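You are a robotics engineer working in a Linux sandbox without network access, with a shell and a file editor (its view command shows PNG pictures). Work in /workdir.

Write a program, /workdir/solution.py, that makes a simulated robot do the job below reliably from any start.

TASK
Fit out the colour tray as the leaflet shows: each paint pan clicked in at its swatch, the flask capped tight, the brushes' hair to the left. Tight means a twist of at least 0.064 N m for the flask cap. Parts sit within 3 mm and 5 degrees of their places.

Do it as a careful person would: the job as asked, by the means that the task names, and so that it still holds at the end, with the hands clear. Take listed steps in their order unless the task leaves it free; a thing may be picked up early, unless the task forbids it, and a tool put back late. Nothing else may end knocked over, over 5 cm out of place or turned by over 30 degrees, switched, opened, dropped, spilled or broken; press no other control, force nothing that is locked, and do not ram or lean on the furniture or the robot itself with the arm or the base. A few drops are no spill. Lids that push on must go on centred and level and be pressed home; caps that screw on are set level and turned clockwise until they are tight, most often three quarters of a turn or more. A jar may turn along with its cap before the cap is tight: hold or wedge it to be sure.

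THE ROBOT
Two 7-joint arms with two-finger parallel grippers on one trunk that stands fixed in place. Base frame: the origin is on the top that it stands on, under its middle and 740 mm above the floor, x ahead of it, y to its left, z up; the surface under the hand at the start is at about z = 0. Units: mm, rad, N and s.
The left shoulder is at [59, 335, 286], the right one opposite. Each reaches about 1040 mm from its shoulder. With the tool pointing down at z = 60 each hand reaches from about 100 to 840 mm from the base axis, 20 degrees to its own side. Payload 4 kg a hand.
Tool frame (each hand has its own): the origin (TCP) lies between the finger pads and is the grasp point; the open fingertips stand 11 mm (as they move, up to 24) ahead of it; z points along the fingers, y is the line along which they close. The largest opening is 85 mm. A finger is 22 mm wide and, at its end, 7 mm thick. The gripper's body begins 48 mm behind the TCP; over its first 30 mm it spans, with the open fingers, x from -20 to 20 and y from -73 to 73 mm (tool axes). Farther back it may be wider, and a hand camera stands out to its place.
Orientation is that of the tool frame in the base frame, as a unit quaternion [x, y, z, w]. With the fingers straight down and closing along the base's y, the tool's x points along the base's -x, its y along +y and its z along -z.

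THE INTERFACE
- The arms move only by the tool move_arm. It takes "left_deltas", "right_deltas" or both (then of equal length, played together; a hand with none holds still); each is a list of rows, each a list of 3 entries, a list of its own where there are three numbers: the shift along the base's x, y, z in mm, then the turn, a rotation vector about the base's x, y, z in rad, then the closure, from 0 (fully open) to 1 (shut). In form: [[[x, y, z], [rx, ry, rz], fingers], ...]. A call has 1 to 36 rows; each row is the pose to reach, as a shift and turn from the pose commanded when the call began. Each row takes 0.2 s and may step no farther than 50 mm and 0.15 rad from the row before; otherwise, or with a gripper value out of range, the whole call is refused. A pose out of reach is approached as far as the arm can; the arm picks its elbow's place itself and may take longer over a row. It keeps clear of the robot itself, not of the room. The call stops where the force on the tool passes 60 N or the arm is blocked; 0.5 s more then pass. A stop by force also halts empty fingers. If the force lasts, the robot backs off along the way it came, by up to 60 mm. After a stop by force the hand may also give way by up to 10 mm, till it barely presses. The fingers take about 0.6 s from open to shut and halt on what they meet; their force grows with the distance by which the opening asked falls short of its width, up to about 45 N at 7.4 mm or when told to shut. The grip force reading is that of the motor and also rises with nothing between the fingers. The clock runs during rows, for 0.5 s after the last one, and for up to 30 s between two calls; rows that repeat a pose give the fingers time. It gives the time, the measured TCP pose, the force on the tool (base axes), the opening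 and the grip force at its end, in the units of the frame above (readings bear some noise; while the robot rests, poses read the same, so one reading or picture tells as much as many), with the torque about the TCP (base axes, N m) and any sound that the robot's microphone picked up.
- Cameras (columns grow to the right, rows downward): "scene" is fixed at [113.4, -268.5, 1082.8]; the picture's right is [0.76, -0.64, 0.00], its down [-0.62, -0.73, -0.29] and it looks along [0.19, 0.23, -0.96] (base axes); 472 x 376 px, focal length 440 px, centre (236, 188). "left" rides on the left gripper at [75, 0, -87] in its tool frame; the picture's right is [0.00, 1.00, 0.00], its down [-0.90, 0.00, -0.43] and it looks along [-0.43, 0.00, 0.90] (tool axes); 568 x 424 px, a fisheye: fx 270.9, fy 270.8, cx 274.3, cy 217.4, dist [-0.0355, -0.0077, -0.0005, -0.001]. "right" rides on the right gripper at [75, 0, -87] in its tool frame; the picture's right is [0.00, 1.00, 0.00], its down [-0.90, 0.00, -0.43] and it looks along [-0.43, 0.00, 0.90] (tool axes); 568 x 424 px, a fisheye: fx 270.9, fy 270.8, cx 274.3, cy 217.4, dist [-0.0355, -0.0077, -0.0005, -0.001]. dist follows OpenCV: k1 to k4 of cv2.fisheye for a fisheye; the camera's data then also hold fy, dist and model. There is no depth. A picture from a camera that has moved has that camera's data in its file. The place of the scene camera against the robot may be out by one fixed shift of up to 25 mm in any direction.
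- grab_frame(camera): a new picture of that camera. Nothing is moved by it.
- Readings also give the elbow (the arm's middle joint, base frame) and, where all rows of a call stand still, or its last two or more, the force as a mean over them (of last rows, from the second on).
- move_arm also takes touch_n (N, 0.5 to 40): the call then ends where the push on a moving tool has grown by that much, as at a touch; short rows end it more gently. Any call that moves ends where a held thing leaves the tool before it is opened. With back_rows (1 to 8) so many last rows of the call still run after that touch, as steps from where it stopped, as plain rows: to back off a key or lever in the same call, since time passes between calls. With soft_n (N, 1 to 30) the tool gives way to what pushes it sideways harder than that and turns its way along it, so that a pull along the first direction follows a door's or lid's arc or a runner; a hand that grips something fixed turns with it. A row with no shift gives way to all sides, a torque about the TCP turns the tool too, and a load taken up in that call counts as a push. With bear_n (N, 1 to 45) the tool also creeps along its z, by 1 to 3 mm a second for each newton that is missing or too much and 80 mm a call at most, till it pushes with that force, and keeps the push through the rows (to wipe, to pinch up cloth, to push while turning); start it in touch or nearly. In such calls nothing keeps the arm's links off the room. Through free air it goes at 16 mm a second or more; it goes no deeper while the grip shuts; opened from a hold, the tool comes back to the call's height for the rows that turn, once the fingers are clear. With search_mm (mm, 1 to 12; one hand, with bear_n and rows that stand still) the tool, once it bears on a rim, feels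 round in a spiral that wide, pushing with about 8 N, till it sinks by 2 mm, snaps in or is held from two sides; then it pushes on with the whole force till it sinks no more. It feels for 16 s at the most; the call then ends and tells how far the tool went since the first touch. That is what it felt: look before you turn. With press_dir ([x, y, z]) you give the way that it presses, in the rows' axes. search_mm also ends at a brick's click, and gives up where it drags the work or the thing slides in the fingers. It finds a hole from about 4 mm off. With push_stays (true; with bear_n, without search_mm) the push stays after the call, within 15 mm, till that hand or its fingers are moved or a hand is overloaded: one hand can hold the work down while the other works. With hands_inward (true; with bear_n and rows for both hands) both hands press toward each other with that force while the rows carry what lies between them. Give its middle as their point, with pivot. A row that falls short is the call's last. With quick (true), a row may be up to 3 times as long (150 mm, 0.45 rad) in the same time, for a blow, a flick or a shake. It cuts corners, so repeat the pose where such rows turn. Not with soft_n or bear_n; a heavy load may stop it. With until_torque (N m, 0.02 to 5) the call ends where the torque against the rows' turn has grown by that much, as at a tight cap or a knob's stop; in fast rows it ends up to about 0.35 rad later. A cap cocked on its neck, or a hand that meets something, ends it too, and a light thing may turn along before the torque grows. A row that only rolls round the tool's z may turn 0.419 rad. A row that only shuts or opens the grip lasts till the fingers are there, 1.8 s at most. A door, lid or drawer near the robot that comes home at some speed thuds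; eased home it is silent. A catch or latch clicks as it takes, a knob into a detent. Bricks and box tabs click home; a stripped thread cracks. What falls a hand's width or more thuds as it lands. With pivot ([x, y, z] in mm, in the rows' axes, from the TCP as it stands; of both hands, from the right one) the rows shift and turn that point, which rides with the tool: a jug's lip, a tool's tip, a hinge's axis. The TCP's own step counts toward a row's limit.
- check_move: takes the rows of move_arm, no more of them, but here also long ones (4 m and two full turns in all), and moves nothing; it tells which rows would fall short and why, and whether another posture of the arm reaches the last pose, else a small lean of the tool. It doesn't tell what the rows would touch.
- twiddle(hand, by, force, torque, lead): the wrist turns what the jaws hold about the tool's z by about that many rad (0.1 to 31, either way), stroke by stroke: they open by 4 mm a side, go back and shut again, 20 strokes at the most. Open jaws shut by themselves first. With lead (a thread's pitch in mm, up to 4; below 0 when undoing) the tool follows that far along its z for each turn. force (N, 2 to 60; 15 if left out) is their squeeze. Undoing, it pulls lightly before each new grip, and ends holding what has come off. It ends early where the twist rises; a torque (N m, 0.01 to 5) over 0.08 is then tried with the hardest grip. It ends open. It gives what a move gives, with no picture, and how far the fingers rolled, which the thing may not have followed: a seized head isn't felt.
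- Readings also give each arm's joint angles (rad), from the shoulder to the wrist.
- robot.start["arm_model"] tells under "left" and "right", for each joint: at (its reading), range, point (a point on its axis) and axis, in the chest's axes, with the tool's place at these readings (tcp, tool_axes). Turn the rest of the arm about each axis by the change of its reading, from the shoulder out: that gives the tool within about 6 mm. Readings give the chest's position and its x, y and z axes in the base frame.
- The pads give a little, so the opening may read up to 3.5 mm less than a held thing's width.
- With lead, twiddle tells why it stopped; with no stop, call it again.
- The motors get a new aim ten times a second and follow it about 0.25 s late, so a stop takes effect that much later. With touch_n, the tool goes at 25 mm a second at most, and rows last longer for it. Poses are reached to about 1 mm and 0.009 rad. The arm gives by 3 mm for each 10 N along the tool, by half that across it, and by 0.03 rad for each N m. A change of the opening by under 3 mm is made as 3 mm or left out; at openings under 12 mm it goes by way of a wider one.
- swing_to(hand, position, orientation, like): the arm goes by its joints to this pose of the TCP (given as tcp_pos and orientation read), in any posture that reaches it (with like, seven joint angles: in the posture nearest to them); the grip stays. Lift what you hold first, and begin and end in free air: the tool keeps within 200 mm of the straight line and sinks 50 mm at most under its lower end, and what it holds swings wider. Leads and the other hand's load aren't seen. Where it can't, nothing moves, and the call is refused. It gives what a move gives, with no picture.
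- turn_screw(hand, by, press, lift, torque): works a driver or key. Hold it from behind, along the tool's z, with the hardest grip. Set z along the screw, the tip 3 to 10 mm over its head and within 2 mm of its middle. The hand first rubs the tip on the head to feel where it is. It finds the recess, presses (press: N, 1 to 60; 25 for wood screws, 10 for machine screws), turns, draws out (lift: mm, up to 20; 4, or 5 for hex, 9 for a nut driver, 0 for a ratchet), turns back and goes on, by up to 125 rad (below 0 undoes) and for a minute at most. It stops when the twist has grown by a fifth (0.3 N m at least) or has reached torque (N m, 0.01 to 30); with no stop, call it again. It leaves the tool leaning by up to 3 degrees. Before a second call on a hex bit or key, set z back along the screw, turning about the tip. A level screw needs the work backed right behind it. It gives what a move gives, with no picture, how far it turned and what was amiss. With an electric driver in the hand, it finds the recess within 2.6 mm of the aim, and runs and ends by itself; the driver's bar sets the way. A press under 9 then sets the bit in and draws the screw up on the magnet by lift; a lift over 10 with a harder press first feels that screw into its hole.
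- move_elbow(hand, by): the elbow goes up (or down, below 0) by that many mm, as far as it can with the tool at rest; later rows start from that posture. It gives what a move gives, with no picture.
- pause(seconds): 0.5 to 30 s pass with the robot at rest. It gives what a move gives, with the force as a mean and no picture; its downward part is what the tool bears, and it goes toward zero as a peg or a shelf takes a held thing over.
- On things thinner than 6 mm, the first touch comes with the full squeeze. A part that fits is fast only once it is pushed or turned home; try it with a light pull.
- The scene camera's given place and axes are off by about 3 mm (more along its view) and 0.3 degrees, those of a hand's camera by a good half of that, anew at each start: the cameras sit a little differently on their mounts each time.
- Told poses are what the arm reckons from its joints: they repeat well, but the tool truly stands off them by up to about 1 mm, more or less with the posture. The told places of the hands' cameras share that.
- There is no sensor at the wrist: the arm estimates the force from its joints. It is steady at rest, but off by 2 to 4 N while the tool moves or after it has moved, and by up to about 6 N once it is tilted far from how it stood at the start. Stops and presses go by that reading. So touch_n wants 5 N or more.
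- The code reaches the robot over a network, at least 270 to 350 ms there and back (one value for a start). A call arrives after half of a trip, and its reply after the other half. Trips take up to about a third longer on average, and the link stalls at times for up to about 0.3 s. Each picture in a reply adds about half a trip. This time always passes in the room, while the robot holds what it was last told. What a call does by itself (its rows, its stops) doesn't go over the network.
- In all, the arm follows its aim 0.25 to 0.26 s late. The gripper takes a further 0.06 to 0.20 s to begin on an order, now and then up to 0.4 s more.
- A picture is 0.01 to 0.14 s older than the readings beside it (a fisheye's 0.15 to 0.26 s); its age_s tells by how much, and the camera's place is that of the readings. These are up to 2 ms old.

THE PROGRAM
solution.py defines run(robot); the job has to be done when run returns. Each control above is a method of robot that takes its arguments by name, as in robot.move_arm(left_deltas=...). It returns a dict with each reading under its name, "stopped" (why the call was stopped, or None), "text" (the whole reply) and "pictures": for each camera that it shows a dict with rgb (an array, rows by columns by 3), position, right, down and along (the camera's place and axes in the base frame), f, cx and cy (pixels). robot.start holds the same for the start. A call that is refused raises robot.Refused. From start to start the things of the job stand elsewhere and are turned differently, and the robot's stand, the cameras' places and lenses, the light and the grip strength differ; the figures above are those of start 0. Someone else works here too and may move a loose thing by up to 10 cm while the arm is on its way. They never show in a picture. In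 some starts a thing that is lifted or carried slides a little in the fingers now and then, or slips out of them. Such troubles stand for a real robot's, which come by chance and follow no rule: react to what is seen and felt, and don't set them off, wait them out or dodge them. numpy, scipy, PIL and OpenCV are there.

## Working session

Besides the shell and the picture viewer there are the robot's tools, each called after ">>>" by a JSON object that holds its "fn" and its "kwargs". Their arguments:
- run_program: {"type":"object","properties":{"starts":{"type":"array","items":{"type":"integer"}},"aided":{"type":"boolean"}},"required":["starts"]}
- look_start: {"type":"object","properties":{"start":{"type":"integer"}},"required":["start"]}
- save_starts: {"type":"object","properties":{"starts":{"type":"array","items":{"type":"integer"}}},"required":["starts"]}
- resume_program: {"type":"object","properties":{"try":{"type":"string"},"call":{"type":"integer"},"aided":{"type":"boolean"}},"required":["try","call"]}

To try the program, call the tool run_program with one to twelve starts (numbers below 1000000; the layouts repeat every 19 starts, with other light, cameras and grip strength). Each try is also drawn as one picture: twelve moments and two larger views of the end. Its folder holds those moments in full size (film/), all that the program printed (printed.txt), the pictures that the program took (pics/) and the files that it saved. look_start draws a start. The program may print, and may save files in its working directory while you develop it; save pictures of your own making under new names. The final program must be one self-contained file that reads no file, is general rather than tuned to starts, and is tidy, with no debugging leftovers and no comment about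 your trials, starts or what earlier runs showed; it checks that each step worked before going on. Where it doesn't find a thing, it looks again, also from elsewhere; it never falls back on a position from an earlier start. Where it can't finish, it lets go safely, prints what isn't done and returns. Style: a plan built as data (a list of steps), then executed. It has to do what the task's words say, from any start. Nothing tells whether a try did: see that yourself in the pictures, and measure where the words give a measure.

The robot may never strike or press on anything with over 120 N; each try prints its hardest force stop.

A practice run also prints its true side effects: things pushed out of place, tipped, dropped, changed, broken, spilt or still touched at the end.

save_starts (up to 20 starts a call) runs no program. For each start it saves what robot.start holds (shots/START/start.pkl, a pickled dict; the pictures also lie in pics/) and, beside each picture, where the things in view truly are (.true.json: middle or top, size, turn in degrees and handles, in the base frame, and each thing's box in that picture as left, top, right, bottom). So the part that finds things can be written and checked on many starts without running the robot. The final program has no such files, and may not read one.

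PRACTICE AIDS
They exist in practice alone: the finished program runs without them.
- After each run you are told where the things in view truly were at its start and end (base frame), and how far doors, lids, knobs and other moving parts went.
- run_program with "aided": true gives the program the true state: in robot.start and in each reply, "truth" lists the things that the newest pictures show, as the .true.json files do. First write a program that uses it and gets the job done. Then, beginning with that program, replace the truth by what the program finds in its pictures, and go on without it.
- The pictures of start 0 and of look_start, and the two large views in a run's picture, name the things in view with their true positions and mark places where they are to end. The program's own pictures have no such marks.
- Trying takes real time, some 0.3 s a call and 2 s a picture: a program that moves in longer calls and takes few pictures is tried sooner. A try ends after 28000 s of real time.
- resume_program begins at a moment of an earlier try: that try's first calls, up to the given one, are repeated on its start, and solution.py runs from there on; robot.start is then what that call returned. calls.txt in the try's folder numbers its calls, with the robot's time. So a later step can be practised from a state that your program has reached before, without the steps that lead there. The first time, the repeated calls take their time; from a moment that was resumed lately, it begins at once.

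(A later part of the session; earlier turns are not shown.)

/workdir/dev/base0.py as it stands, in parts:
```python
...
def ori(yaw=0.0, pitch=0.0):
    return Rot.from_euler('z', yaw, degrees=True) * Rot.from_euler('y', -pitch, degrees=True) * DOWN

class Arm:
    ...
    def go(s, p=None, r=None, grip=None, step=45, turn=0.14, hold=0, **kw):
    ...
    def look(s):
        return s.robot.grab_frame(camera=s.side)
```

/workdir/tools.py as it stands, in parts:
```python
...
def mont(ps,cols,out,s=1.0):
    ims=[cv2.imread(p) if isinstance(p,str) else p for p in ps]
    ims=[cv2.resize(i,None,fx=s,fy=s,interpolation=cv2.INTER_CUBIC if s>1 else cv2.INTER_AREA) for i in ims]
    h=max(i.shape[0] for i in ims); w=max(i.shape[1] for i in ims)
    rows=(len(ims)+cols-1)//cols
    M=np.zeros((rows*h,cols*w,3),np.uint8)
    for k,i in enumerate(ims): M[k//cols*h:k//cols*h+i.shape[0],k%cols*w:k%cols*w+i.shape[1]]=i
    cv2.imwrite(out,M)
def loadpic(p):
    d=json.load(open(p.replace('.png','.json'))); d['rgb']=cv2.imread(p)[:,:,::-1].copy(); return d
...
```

View /workdir/v/a.png

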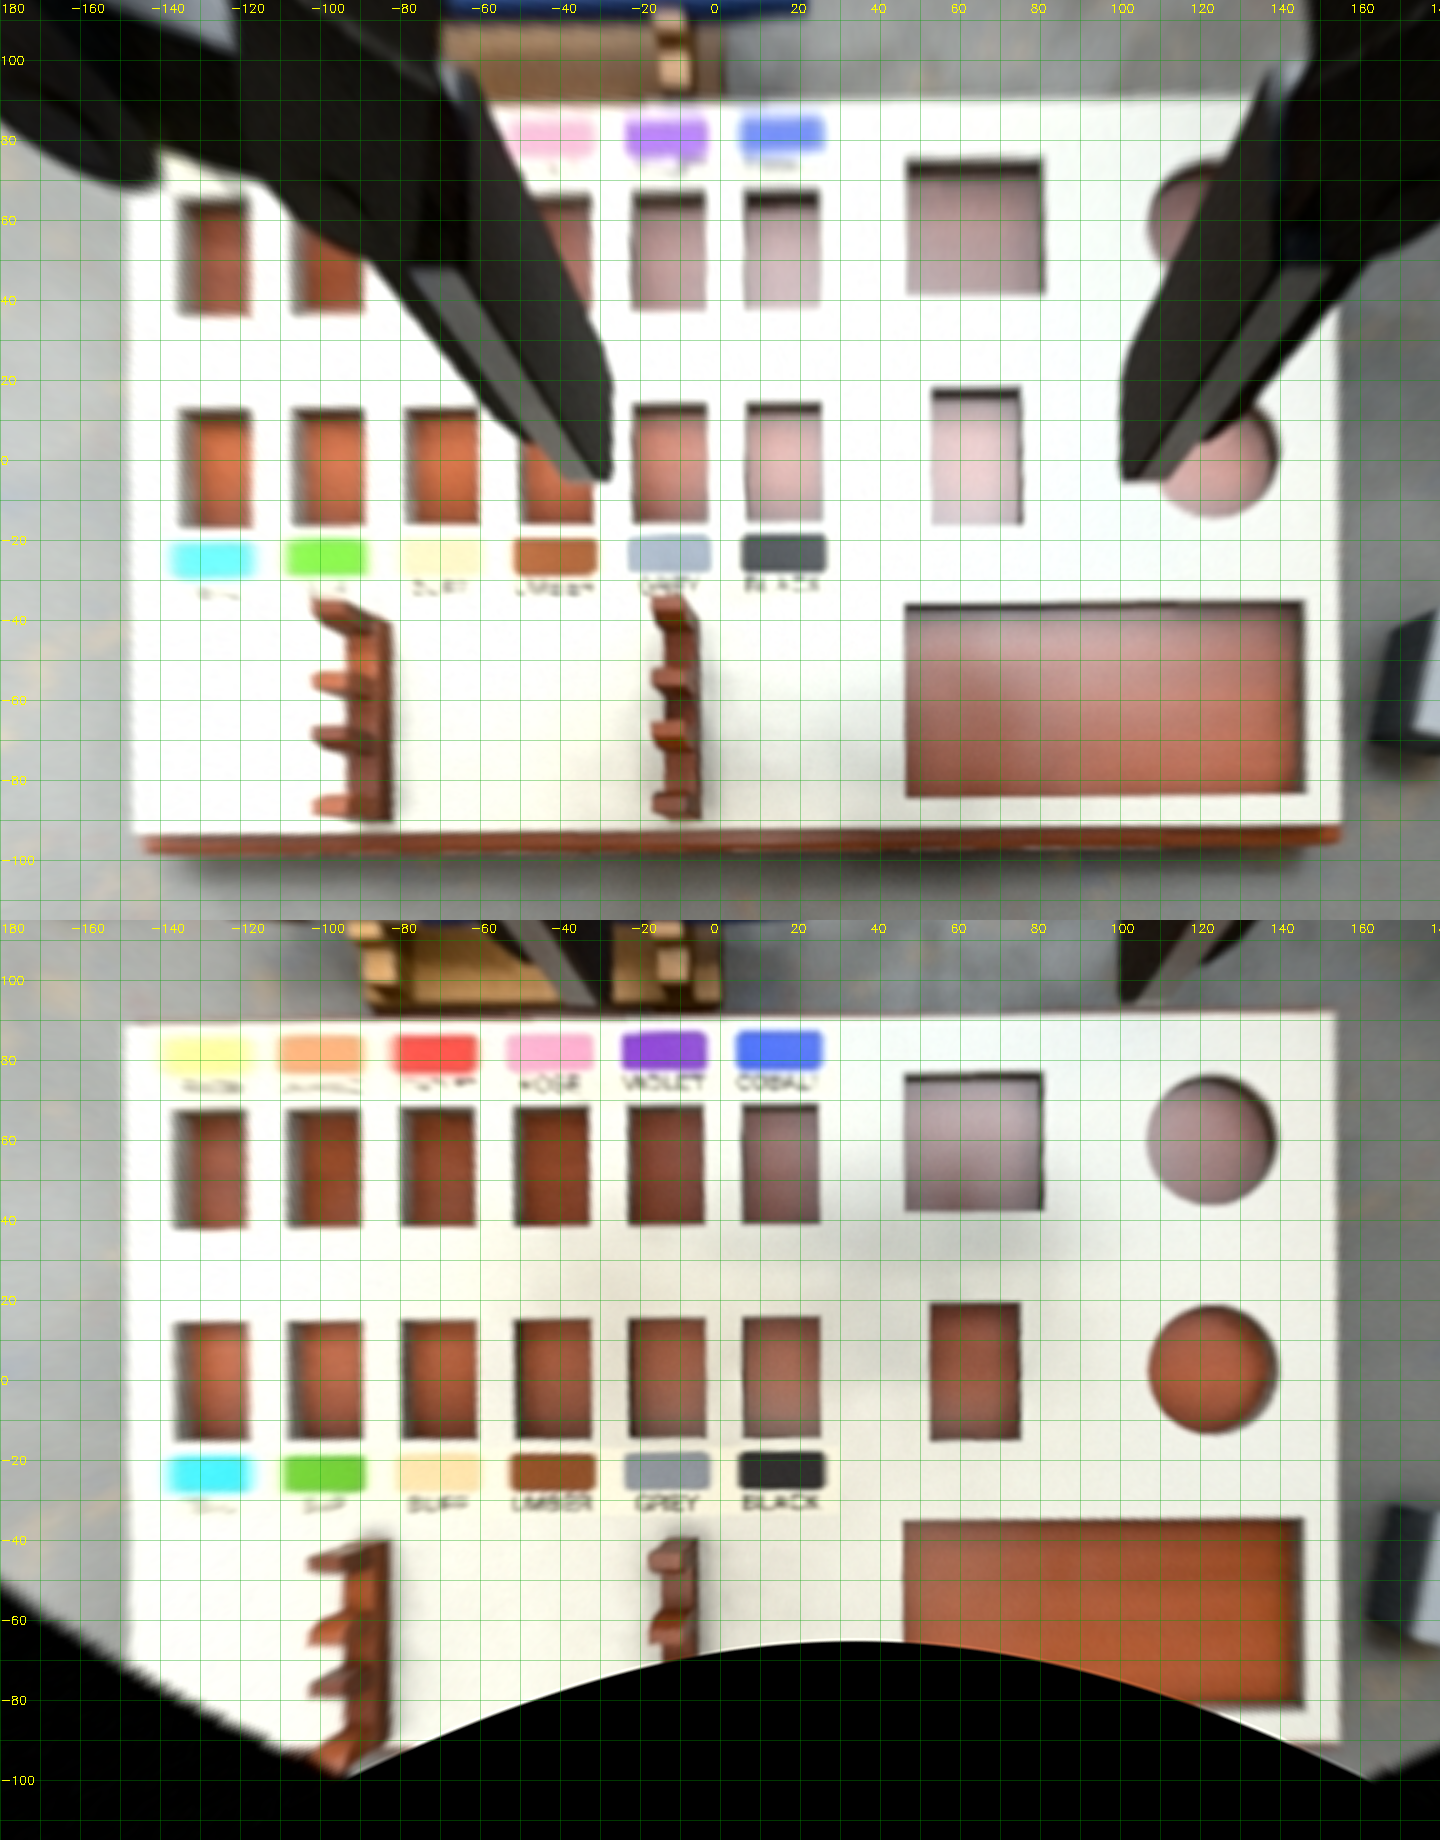

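```bash
cd /workdir; cat > dev/e2.py <<'E'
def run(robot):
    R = Arm(robot, 'right'); L = Arm(robot, 'left')
    def chk(A, p, r):
        rv = (r * A.cr.inv()).as_rotvec(); d = np.array(p) - A.cp
        res = robot.check_move(**{A.side + '_deltas': [[[d[0], d[1], 0], list(rv), 0], [list(d), list(rv), 0]]})
        print('CHECK', A.side, p, np.round(r.as_rotvec(), 2), {k: v for k, v in res.items() if k != 'pictures'})
    def js(A): print('   q', A.last[A.side + '_joint angles'], 'elbow', A.last[A.side + '_elbow'])
    chk(R, [188, -343, 60], ori())
    chk(R, [188, -343, 60], ori(0, -20))
    chk(R, [300, -100, 60], ori())
    chk(R, [300, -100, 60], ori(90))
    chk(R, [300, -100, 60], ori(-90))
    chk(R, [-27, -106, 60], ori(90))
    chk(R, [94, -42, 60], ori(90))
    chk(R, [120, 162, 30], ori(0))
    chk(R, [-11, 162, 30], ori(90))
    chk(L, [188, -343, 60], ori(-90))
    chk(L, [-11, 162, 30], ori(-90))
    for p, y in (([380, -300, 330], 0), ([380, -300, 330], 90), ([380, -300, 330], 170), ([330, -120, 330], 170), ([250, -100, 330], 180)):
        R.go(p, ori(y)); js(R); R.look()
    R.go([380, -300, 330], ori(90)); js(R)
    R.go([380, -300, 330], ori(0)); js(R)
    for p, y in (([380, 300, 330], 0), ([380, 300, 330], 90), ([380, 300, 330], 170), ([330, 120, 330], 170), ([250, 100, 330], 100)):
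        L.go(p, ori(y)); js(L); L.look()
    L.go([380, 300, 330], ori(0)); js(L)
    L.go([380, 300, 330], ori(-90)); js(L)
    print(L.last['text'])
    robot.grab_frame(camera='scene')
E
cat dev/base0.py dev/e2.py > solution.py
```

```text
(no output)
```

>>> {"fn": "run_program", "kwargs": {"starts": [4]}}

```text
start 4: the program ran to its end; ended at 53 s after 36 calls; force stops 0; side effects: none; picture: runs/004_start4/film.png
truly, at the start (base frame, mm): colour tray middle [346.0, -140.0, 17.0], turned -91.0 degrees; square water flask middle [325.0, -355.0, 26.0], turned -96.0 degrees; brass dipper cup middle [490.0, -262.0, 14.0], turned -28.0 degrees; brass dipper cup middle [372.0, -415.0, 14.0], turned 60.0 degrees; putty eraser middle [126.0, -210.0, 8.0], turned 89.0 degrees; china mixing tile middle [455.0, -402.0, 8.0], turned 76.0 degrees; red pocket brush middle [519.0, -130.0, 16.0], turned -90.0 degrees; blue pocket brush middle [482.0, -130.0, 16.0], turned -90.0 degrees; yellow paint pan middle [259.0, 50.0, 6.0], turned -95.0 degrees; orange paint pan middle [107.0, 89.0, 6.0], turned -27.0 degrees; red paint pan middle [514.0, 77.0, 6.0], turned -71.0 degrees; pink paint pan middle [373.0, 137.0, 6.0], turned -111.0 degrees; purple paint pan middle [486.0, 176.0, 6.0], turned -47.0 degrees; blue paint pan middle [190.0, -23.0, 6.0], turned -90.0 degrees; teal paint pan middle [327.0, 185.0, 6.0], turned 110.0 degrees; green paint pan middle [436.0, 109.0, 6.0], turned -99.0 degrees
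truly, at the end (base frame, mm): colour tray middle [346.0, -140.0, 17.0], turned -91.0 degrees; square water flask middle [325.0, -355.0, 26.0], turned -96.0 degrees; brass dipper cup middle [490.0, -262.0, 14.0], turned -28.0 degrees; brass dipper cup middle [372.0, -415.0, 14.0], turned 60.0 degrees; putty eraser middle [126.0, -210.0, 8.0], turned 89.0 degrees; china mixing tile middle [455.0, -402.0, 8.0], turned 76.0 degrees; red pocket brush middle [519.0, -130.0, 16.0], turned -90.0 degrees; blue pocket brush middle [482.0, -130.0, 16.0], turned -90.0 degrees; yellow paint pan middle [259.0, 50.0, 6.0], turned -95.0 degrees; orange paint pan middle [107.0, 89.0, 6.0], turned -27.0 degrees; red paint pan middle [514.0, 77.0, 6.0], turned -71.0 degrees; pink paint pan middle [373.0, 137.0, 6.0], turned -111.0 degrees; purple paint pan middle [486.0, 176.0, 6.0], turned -47.0 degrees; blue paint pan middle [190.0, -23.0, 6.0], turned -90.0 degrees; teal paint pan middle [327.0, 185.0, 6.0], turned 110.0 degrees; green paint pan middle [436.0, 109.0, 6.0], turned -99.0 degrees
5, 0.848, 1.833, 0.058, 1.354, -0.942] elbow [73.0, -354.0, 706.1]
right go [ 380. -300.  330.] -> [ 379.7 -299.1  329.8] w 85.1 F [-1.5, -0.5, 1.0] None []
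   q [1.312, 0.017, 1.262, 1.78, -0.016, 1.356, -1.614] elbow [73.0, -320.1, 705.9]
right go [ 380. -300.  330.] -> [ 379.9 -300.2  329.5] w 85.1 F [-1.8, 0.2, 0.9] None []
   q [1.541, 0.103, 1.604, 1.78, -0.105, 1.368, -3.056] elbow [73.0, -280.9, 703.8]
left go [380. 300. 330.] -> [380.  299.8 329.9] w 85.1 F [0.0, -1.1, 2.4] None []
   q [-0.405, 0.051, -0.517, 1.742, 0.024, 1.351, 3.025] elbow [74.2, 342.9, 706.1]
left go [380. 300. 330.] -> [379.8 299.9 330. ] w 85.1 F [0.0, -2.1, 0.3] None []
   q [-0.321, 0.047, -0.431, 1.742, 0.023, 1.354, 1.457] elbow [74.7, 341.1, 705.9]
left go [380. 300. 330.] -> [379.7 300.1 329.6] w 85.1 F [0.2, -1.7, 2.3] None []
   q [-0.253, 0.044, -0.361, 1.745, 0.019, 1.353, 0.061] elbow [74.1, 339.8, 706.1]
left go [330. 120. 330.] -> [330.5 120.5 330.2] w 85.1 F [-0.4, -0.1, 2.8] None []
   q [0.113, 0.117, -0.607, 1.684, 0.068, 1.361, -0.56] elbow [106.0, 331.1, 703.9]
left go [250. 100. 330.] -> [249.6 100.5 330. ] w 85.1 F [2.1, -1.3, 3.2] None []
   q [0.141, -0.003, -0.724, 1.789, 0.002, 1.358, 0.534] elbow [55.0, 338.0, 706.8]
left go [380. 300. 330.] -> [379.8 299.6 330. ] w 85.1 F [-0.1, 0.5, 2.8] None []
   q [-0.166, 0.044, -0.267, 1.744, 0.009, 1.358, 3.042] elbow [76.0, 337.8, 706.1]
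left go [380. 300. 330.] -> [379.1 298.9 329. ] w 85.1 F [1.0, 0.0, 2.7] None []
   q [-0.677, 1.077, -2.239, 1.738, 0.895, 2.047, 3.061] elbow [337.0, 573.0, 489.9]
time_s: 52.2
left_tcp_pos: [379.1, 298.9, 329.0]
left_orientation: [0.615, 0.789, 0.002, 0.001]
left_force: [1.0, 0.0, 2.7]
left_moment: [0.02, 0.18, 0.13]
left_gripper_width: 85.1
left_grasp_force: 0.1
left_joint angles: [-0.677, 1.077, -2.239, 1.738, 0.895, 2.047, 3.061]
left_elbow: [337.0, 573.0, 489.9]
left hand out of reach, approached as far as the arm can: row 11 (row 11: joint 6, 7 at its end (1 is at the shoulder); short by 1.0 mm and 0.122 rad)
right_tcp_pos: [379.9, -300.3, 330.2]
right_orientation: [0.0, 1.0, -0.001, -0.001]
right_force: [-1.4, -0.4, 0.3]
right_moment: [0.0, 0.06, -0.17]
right_gripper_width: 85.1
right_grasp_force: 0.0
right_joint angles: [1.546, 0.103, 1.609, 1.778, -0.103, 1.37, -3.058]
right_elbow: [73.0, -280.9, 703.8]
left joints allow a turn about the tool's z of: [0.0, -6.283]
chest position: [-0.0, 0.0, 285.9]
chest axes: [[1.0, 0.0, 0.0], [0.0, 1.0, 0.0], [0.0, 0.0, 1.0]]
```

```bash
cd /workdir; head -24 runs/004_start4/printed.txt; python3 -c "
from tools import *
mont(sorted(glob.glob('runs/004_start4/pics/*.png'))[3:],3,'v/a.png',1.1)
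"
```

```text
CHECK right [188, -343, 60] [0.   3.14 0.  ] {'stopped': None, 'text': "right hand would fall short: row 2 (row 2: the arm would meet the robot's body; short by 185.0 mm and 0.0 rad; no clear posture reaches the last pose from here; it does with the tool turned by [-0.367, 0.367, 0.0] rad about the base axes)", 'right hand would fall short': "row 2 (row 2: the arm would meet the robot's body; short by 185.0 mm and 0.0 rad; no clear posture reaches the last pose from here; it does with the tool turned by [-0.367, 0.367, 0.0] rad about the base axes)"}
CHECK right [188, -343, 60] [-0.   -2.79 -0.  ] {'stopped': None, 'text': 'right hand would fall short: row 2 (row 2: joint 7 at its end (1 is at the shoulder); short by 162.0 mm and 0.0 rad; another posture of the arm reaches the last pose)', 'right hand would fall short': 'row 2 (row 2: joint 7 at its end (1 is at the shoulder); short by 162.0 mm and 0.0 rad; another posture of the arm reaches the last pose)'}
CHECK right [300, -100, 60] [0.   3.14 0.  ] {'stopped': None, 'text': 'every row is in reach', 'every row is in reach': ''}
CHECK right [300, -100, 60] [ 2.22 -2.22 -0.  ] {'stopped': None, 'text': 'every row is in reach', 'every row is in reach': ''}
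CHECK right [300, -100, 60] [2.22 2.22 0.  ] {'stopped': None, 'text': 'right hand would fall short: row 1, 2 (row 1: joint 6, 7 at its end (1 is at the shoulder); short by 128.0 mm and 0.576 rad; another posture of the arm reaches the last pose)', 'right hand would fall short': 'row 1, 2 (row 1: joint 6, 7 at its end (1 is at the shoulder); short by 128.0 mm and 0.576 rad; another posture of the arm reaches the last pose)'}
CHECK right [-27, -106, 60] [ 2.22 -2.22 -0.  ] {'stopped': None, 'text': 'every row is in reach', 'every row is in reach': ''}
CHECK right [94, -42, 60] [ 2.22 -2.22 -0.  ] {'stopped': None, 'text': 'every row is in reach', 'every row is in reach': ''}
CHECK right [120, 162, 30] [0.   3.14 0.  ] {'stopped': None, 'text': "right hand would fall short: row 1, 2 (row 1: the arm would meet the robot's body; short by 250.0 mm and 0.0 rad; another posture of the arm reaches the last pose)", 'right hand would fall short': "row 1, 2 (row 1: the arm would meet the robot's body; short by 250.0 mm and 0.0 rad; another posture of the arm reaches the last pose)"}
CHECK right [-11, 162, 30] [ 2.22 -2.22 -0.  ] {'stopped': None, 'text': "right hand would fall short: row 1, 2 (row 1: the arm would meet the robot's body; short by 34.0 mm and 0.07 rad; another posture of the arm reaches the last pose)", 'right hand would fall short': "row 1, 2 (row 1: the arm would meet the robot's body; short by 34.0 mm and 0.07 rad; another posture of the arm reaches the last pose)"}
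CHECK left [188, -343, 60] [2.22 2.22 0.  ] {'stopped': None, 'text': 'left hand would fall short: row 1, 2 (row 1: the arm would meet the other arm; short by 226.0 mm and 0.646 rad; no clear posture reaches the last pose from here; it does with the tool turned by [-0.192, 0.192, 0.0] rad about the base axes)', 'left hand would fall short': 'row 1, 2 (row 1: the arm would meet the other arm; short by 226.0 mm and 0.646 rad; no clear posture reaches the last pose from here; it does with the tool turned by [-0.192, 0.192, 0.0] rad about the base axes)'}
CHECK left [-11, 162, 30] [2.22 2.22 0.  ] {'stopped': None, 'text': 'left hand would fall short: row 2 (row 2: joint 4, 7 at its end (1 is at the shoulder); short by 96.0 mm and 0.0 rad; no clear posture reaches the last pose from here; it does with the tool turned by [0.262, 0.0, 0.0] rad about the base axes)', 'left hand would fall short': 'row 2 (row 2: joint 4, 7 at its end (1 is at the shoulder); short by 96.0 mm and 0.0 rad; no clear posture reaches the last pose from here; it does with the tool turned by [0.262, 0.0, 0.0] rad about the base axes)'}
right go [ 380. -300.  330.] -> [ 380.  -300.2  330.5] w 85.1 F [0.8, -1.7, -0.4] None []
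   q [1.562, 0.103, 1.628, 1.78, -0.106, 1.367, -3.056] elbow [72.0, -281.0, 703.9]
right go [ 380. -300.  330.] -> [ 380.1 -300.5  329.5] w 85.1 F [0.2, -0.7, -0.5] None []
   q [1.398, 0.017, 1.358, 1.782, -0.019, 1.354, -1.606] elbow [73.0, -318.1, 706.0]
right go [ 380. -300.  330.] -> [ 379.8 -300.4  329.6] w 85.1 F [-1.2, -1.6, 0.3] None []
   q [1.269, 0.021, 1.222, 1.778, -0.016, 1.358, -0.215] elbow [74.0, -319.1, 706.2]
right go [ 330. -120.  330.] -> [ 329.7 -119.9  329.7] w 85.1 F [-0.2, -2.1, -0.1] None []
   q [1.593, 0.108, 1.052, 1.723, -0.093, 1.37, -0.7] elbow [66.9, -279.0, 704.0]
right go [ 250. -100.  330.] -> [ 249.8 -100.9  330.4] w 85.1 F [1.2, -1.9, -1.0] None []
   q [1.775, -0.075, 0.848, 1.833, 0.058, 1.354, -0.942] elbow [73.0, -354.0, 706.1]
right go [ 380. -300.  330.] -> [ 379.7 -299.1  329.8] w 85.1 F [-1.5, -0.5, 1.0] None []
   q [1.312, 0.017, 1.262, 1.78, -0.016, 1.356, -1.614] elbow [73.0, -320.1, 705.9]
right go [ 380. -300.  330.] -> [ 379.9 -300.2  329.5] w 85.1 F [-1.8, 0.2, 0.9] None []
```

View /workdir/v/a.png

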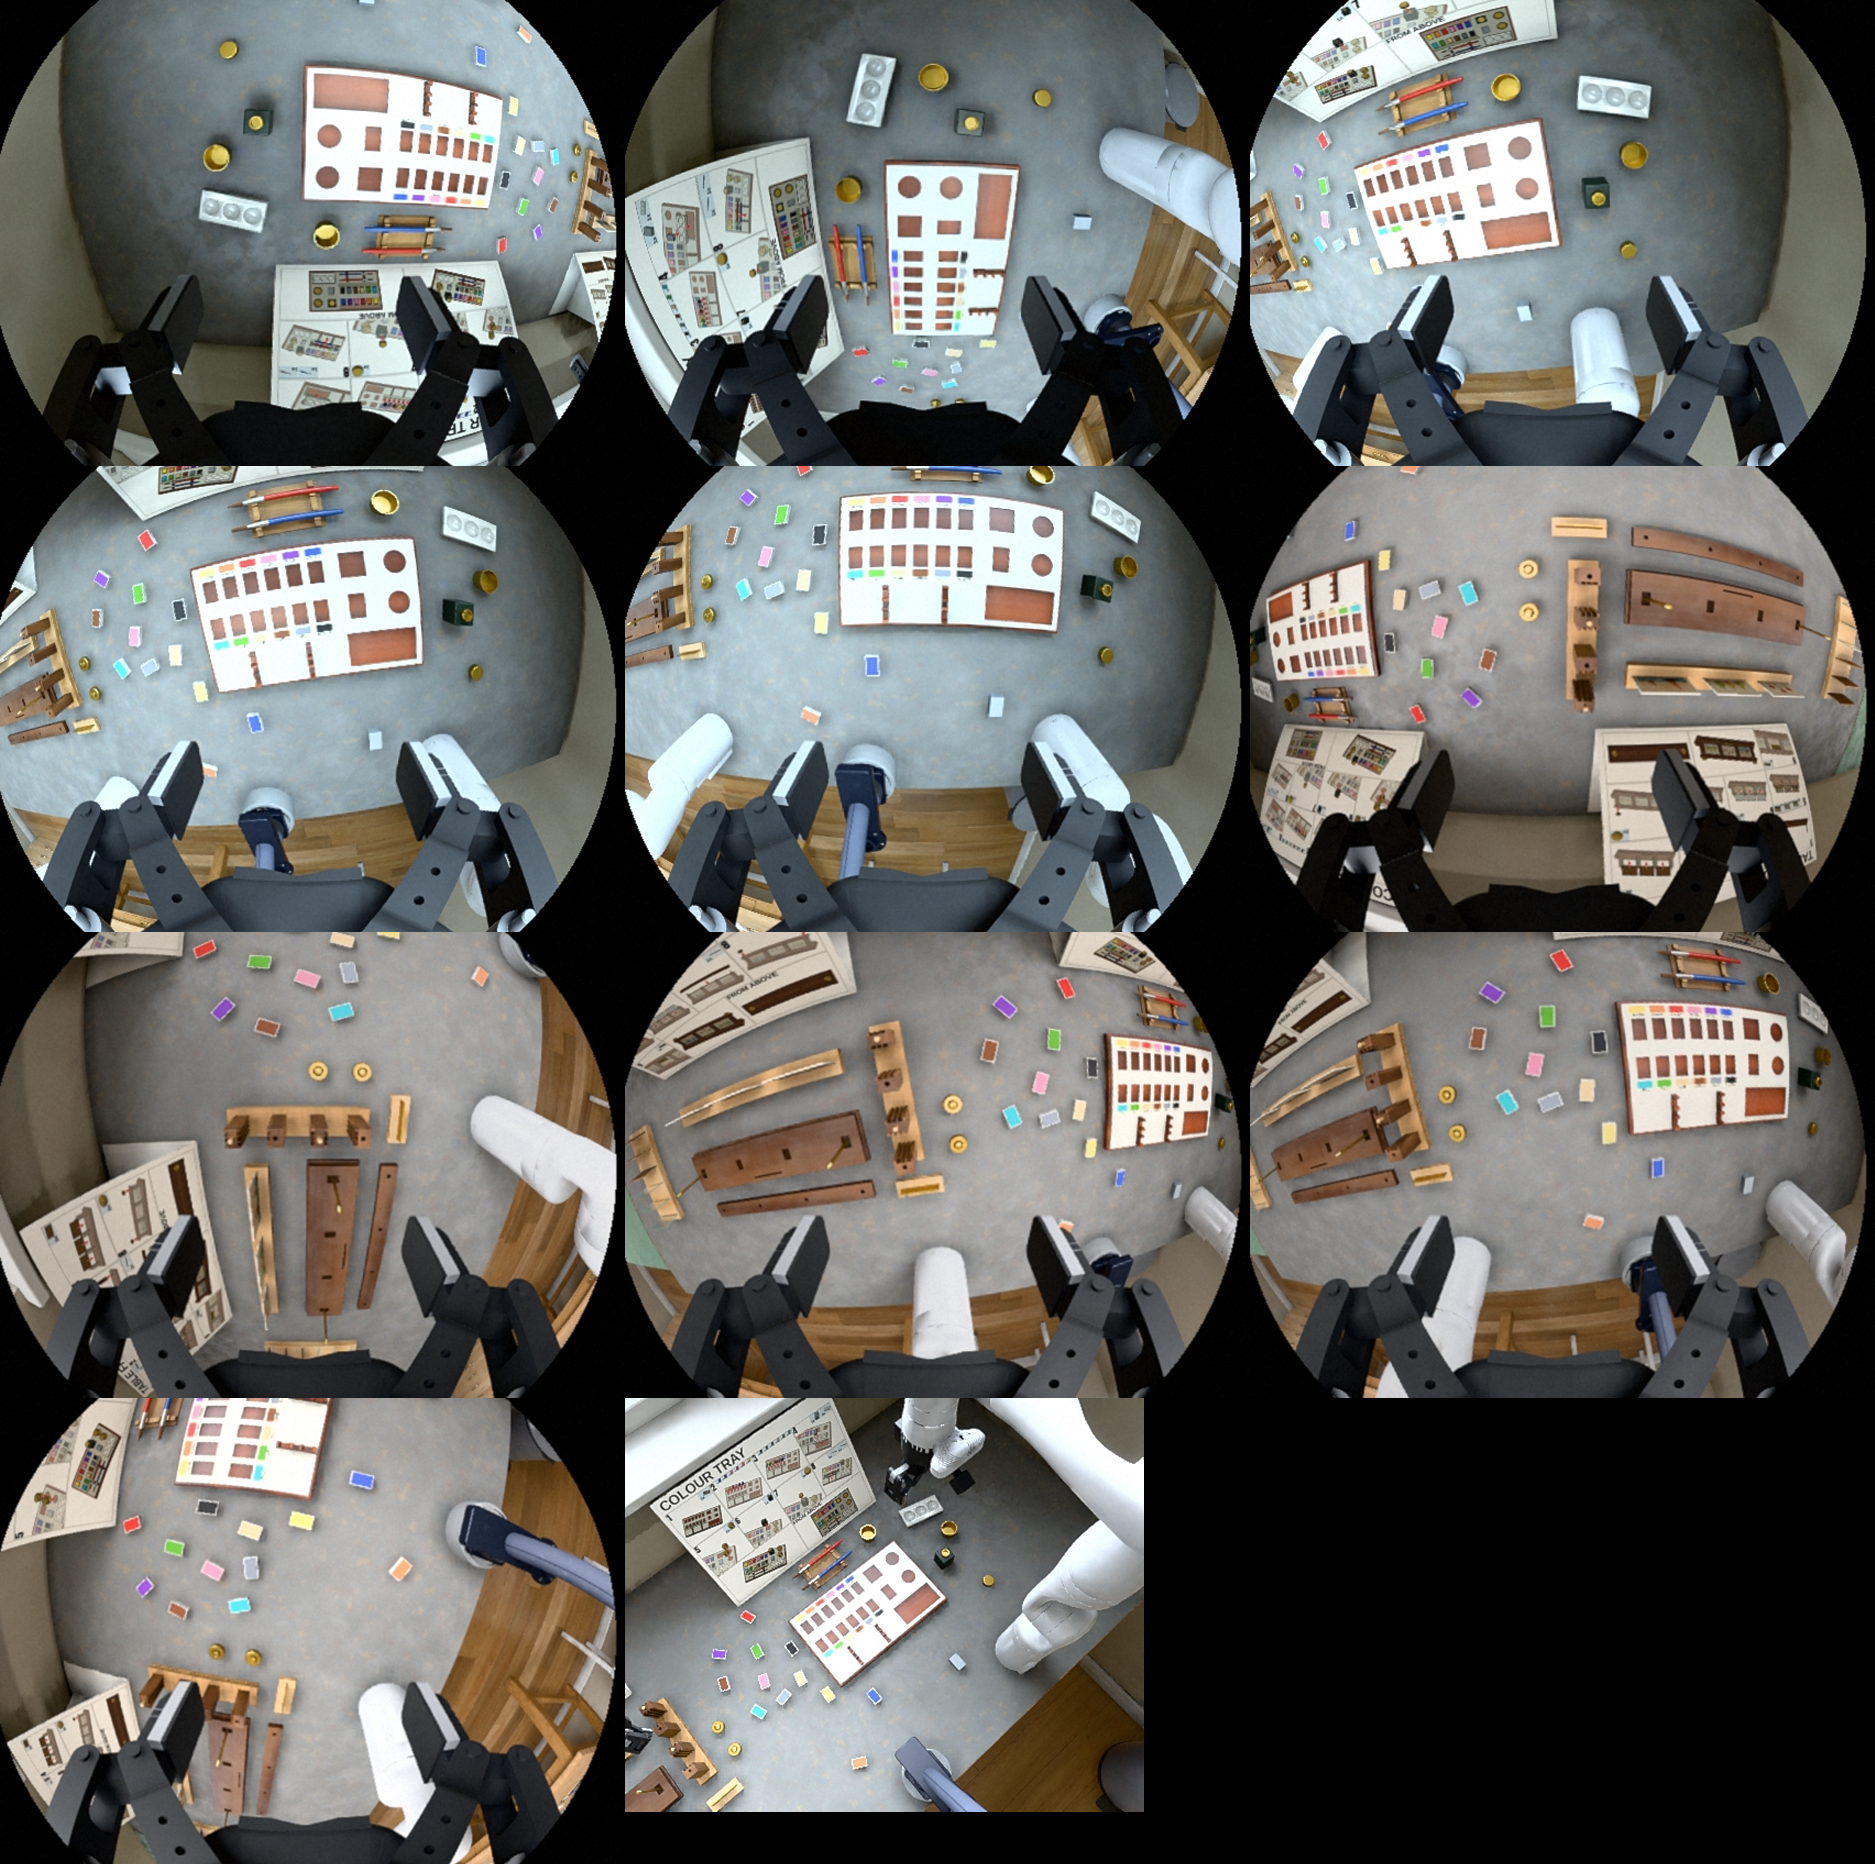

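```bash
cd /workdir; cat >> tools.py <<'E'
def ray(pic,uv):
    uv=np.asarray(uv,float); R=np.array([pic['right'],pic['down'],pic['along']])
    x=(uv[...,0]-pic['cx'])/pic['f']; y=(uv[...,1]-pic['cy'])/pic.get('fy',pic['f'])
    if 'dist' in pic:
        td=np.hypot(x,y)+1e-12; th=td.copy(); k=pic['dist']
        for _ in range(12):
            t2=th*th; th=td/(1+t2*(k[0]+t2*(k[1]+t2*(k[2]+t2*k[3]))))
        d=np.stack([np.sin(th)*x/td,np.sin(th)*y/td,np.cos(th)],-1)
    else: d=np.stack([x,y,np.ones_like(x)],-1)
    return d@R
def hit(pic,uv,z=0):
    d=ray(pic,uv); c=np.array(pic['position']); return c+d*((z-c[2])/d[...,2])[...,None]
def tri(obs):
    A=np.zeros((3,3)); b=np.zeros(3)
    for pic,uv in obs:
        d=ray(pic,uv); d/=np.linalg.norm(d); M=np.eye(3)-np.outer(d,d); A+=M; b+=M@np.array(pic['position'])
    return np.linalg.solve(A,b)
E
python3 -c "
from tools import *
ps=sorted(glob.glob('runs/004_start4/pics/*.png'))[3:]; P=[loadpic(p) for p in ps]
s=1.1
def uv(k,x,y): return ((x-k%3*625)/s,(y-k//3*466)/s)
print('wall R',hit(P[0],uv(0,62,100)),hit(P[0],uv(0,120,335)), 'table near edge',hit(P[4],uv(4,960,787)))
print('leaflet bottom',hit(P[0],uv(0,275,265)),hit(P[0],uv(0,500,263)))
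print('post top',tri([(P[5],uv(5,1590,577)),(P[6],uv(6,362,1137))]))
print('leaflet2',hit(P[5],uv(5,1596,730)))
print('pole plate', tri([(P[4],uv(4,838,765)),(P[10],uv(10,465,1545))]),tri([(P[4],uv(4,885,768)),(P[10],uv(10,472,1505))]))
Q=[loadpic('runs/003_start18/pics/%03d_right.png'%i) for i in (20,13,6)]
s=1.15
def uv2(k,x,y): return (567-(x-k*653)/s,423-y/s)
print('leaflet top left',tri([(Q[0],uv2(0,212,208)),(Q[1],uv2(1,759,213))]),'top right',tri([(Q[1],uv2(1,1238,215)),(Q[2],uv2(2,1792,209))]))
print('sill',tri([(Q[1],uv2(1,1300,215)),(Q[2],uv2(2,1950,205))]))
"

```

```text
wall R [ 224.61305566 -732.61768467    0.        ] [ 752.57555903 -727.5256629     0.        ] table near edge [ -42.83203985 -163.40212967    0.        ]
leaflet bottom [ 549.95413262 -343.74602353    0.        ] [555.98143083  91.70495786   0.        ]
post top [307.87374999 341.97076511  75.22566465]
leaflet2 [550.41867517 372.22371378   0.        ]
pole plate [429.50779542  24.54739798 634.14884315] [468.82130501  23.07909736 667.9094273 ]
leaflet top left [704.85506248 119.19547223 263.84976964] top right [ 697.78592651 -297.4944445   264.91060704]
sill [ 918.89549044 -858.92884476  273.21095929]
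```

```bash
cd /workdir; cat > dev/base1.py <<'E'
import numpy as np, cv2, pickle, math, time
from scipy.spatial.transform import Rotation as Rot
DEG = math.pi / 180
DOWN = Rot.from_quat([0, 1, 0, 0])
SHOULDER = {'left': np.array([60., 330, 286]), 'right': np.array([60., -330, 286])}
def tool_rot(yaw, lean=(0, 0)):
    return Rot.from_rotvec([lean[0], lean[1], 0]) * Rot.from_rotvec([0, 0, yaw]) * DOWN
def split(r):
    z = r.apply([0, 0, 1.]); ax = np.cross([0, 0, -1.], z); s = np.linalg.norm(ax)
    lean = ax * (math.atan2(s, -z[2]) / s if s > 1e-9 else 0)
    x = (Rot.from_rotvec(-lean) * r).apply([-1., 0, 0])
    return math.atan2(x[1], x[0]), lean[:2]
def turn2(v, a): return np.array([v[0] * math.cos(a) - v[1] * math.sin(a), v[0] * math.sin(a) + v[1] * math.cos(a)])
class Arm:
    def __init__(s, robot, side):
        s.robot, s.side = robot, side; s.sh = SHOULDER[side]; s.sg = 1 if side == 'left' else -1
        s.take(robot.start); s.cp, s.cr = s.p.copy(), s.r
        s.grip = 0.0
    def take(s, r):
        s.last = r; s.q = np.array(r[s.side + '_joint angles']); s.w = r[s.side + '_gripper_width']; s.F = np.array(r[s.side + '_force'])
        s.p = np.array(r[s.side + '_tcp_pos'], float); s.r = Rot.from_quat(r[s.side + '_orientation'])
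    def swivel(s):
        w = s.p - 309.5 * s.r.apply([0, 0, 1.]) - s.sh; e = np.array(s.last[s.side + '_elbow']) - s.sh
        w /= np.linalg.norm(w); lat = np.cross([0, 0, 1.], w); lat /= np.linalg.norm(lat); up = np.cross(w, lat)
        return math.degrees(math.atan2(e @ lat, e @ up))
    def polar(s, p, r, near=math.pi):
        d = p[:2] - s.sh[:2]; az = math.atan2(d[1], d[0]); yaw, lean = split(r)
        return np.array([np.hypot(*d), az, p[2], near + (yaw - az - near + math.pi) % (2 * math.pi) - math.pi, *turn2(lean, -az)])
    def unpolar(s, c):
        return np.array([s.sh[0] + c[0] * math.cos(c[1]), s.sh[1] + c[0] * math.sin(c[1]), c[2]]), tool_rot(c[1] + c[3], turn2(c[4:], c[1]))
    def run(s, poses, grip=None, **kw):
        g = s.grip if grip is None else grip
        for i in range(0, len(poses), 36):
            rows = [[list(p - s.cp), list((r * s.cr.inv()).as_rotvec()), g] for p, r in poses[i:i + 36]]
            res = s.robot.move_arm(**{s.side + '_deltas': rows}, **kw); s.take(res); s.grip = g
            p, r = poses[i:i + 36][-1]
            short = 'out of reach' in res['text']
            if res['stopped'] or short: s.cp, s.cr = s.p.copy(), s.r; break
            s.cp, s.cr = p, r
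        extra = [l for l in res['text'].split('\n') if not l.startswith(('left_', 'right_', 'chest', 'time_s')) and 'joints allow' not in l]
        print('%6.1f' % res['time_s'], s.side, np.round(poses[-1][0], 1), '->', s.p, 'w', s.w, 'F', s.F, 'q', np.round(s.q, 2), 'sw %.0f' % s.swivel(), res['stopped'] or '', extra or '')
        return res
    def swing(s, p, r, **kw):
        a = s.polar(s.cp, s.cr, math.pi - s.sg * s.q[6]); b = s.polar(np.array(p, float), r)
        n = 1
        while True:
            ps = [s.unpolar(a + (b - a) * k / n) for k in range(n + 1)]
            if all(np.linalg.norm(u[0] - v[0]) < 48 and (u[1] * v[1].inv()).magnitude() < .145 for u, v in zip(ps, ps[1:])): break
            n += 1
        return s.run(ps[1:], **kw)
    def go(s, p=None, r=None, step=45, turn=0.14, hold=0, **kw):
        p = s.cp if p is None else np.array(p, float); r = s.cr if r is None else r
        d = p - s.cp; rv = (r * s.cr.inv()).as_rotvec()
        n = max(1, int(math.ceil(max(np.linalg.norm(d) / step, np.linalg.norm(rv) / turn))))
        ps = [(s.cp + d * k / n, Rot.from_rotvec(rv * k / n) * s.cr) for k in range(1, n + 1)]
        return s.run(ps + [ps[-1]] * hold, **kw)
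    def look(s):
        return s.robot.grab_frame(camera=s.side)['pictures'][s.side]
    def view(s, az, r, z, psi, tilt):
        az = -s.sg * az * DEG; psi = (180 + s.sg * (psi - 180)) * DEG
        p, R = s.unpolar([r, az, z, psi, 0, 0])
        return p, R * Rot.from_rotvec([0, -tilt * DEG, 0])
E
cat > dev/e3.py <<'E'
def run(robot):
    t0 = time.time()
    R = Arm(robot, 'right'); L = Arm(robot, 'left')
    L.swing(*L.view(-10, 380, 230, 90, 0))
    for A in (R, L):
        for v in [(5, 300, 200, 90, 15), (5, 400, 230, 180, 5), (35, 420, 230, 180, 0), (70, 330, 200, 180, 10), (55, 330, 200, 270, 10), (30, 420, 200, 90, 0)]:
            A.swing(*A.view(*v)); A.go(hold=0); A.look()
        A.swing(*A.view(0, 380, 230, 90, 0))
    print(time.time() - t0)
E
cat dev/base1.py dev/e3.py > solution.py
```

```text
(no output)
```

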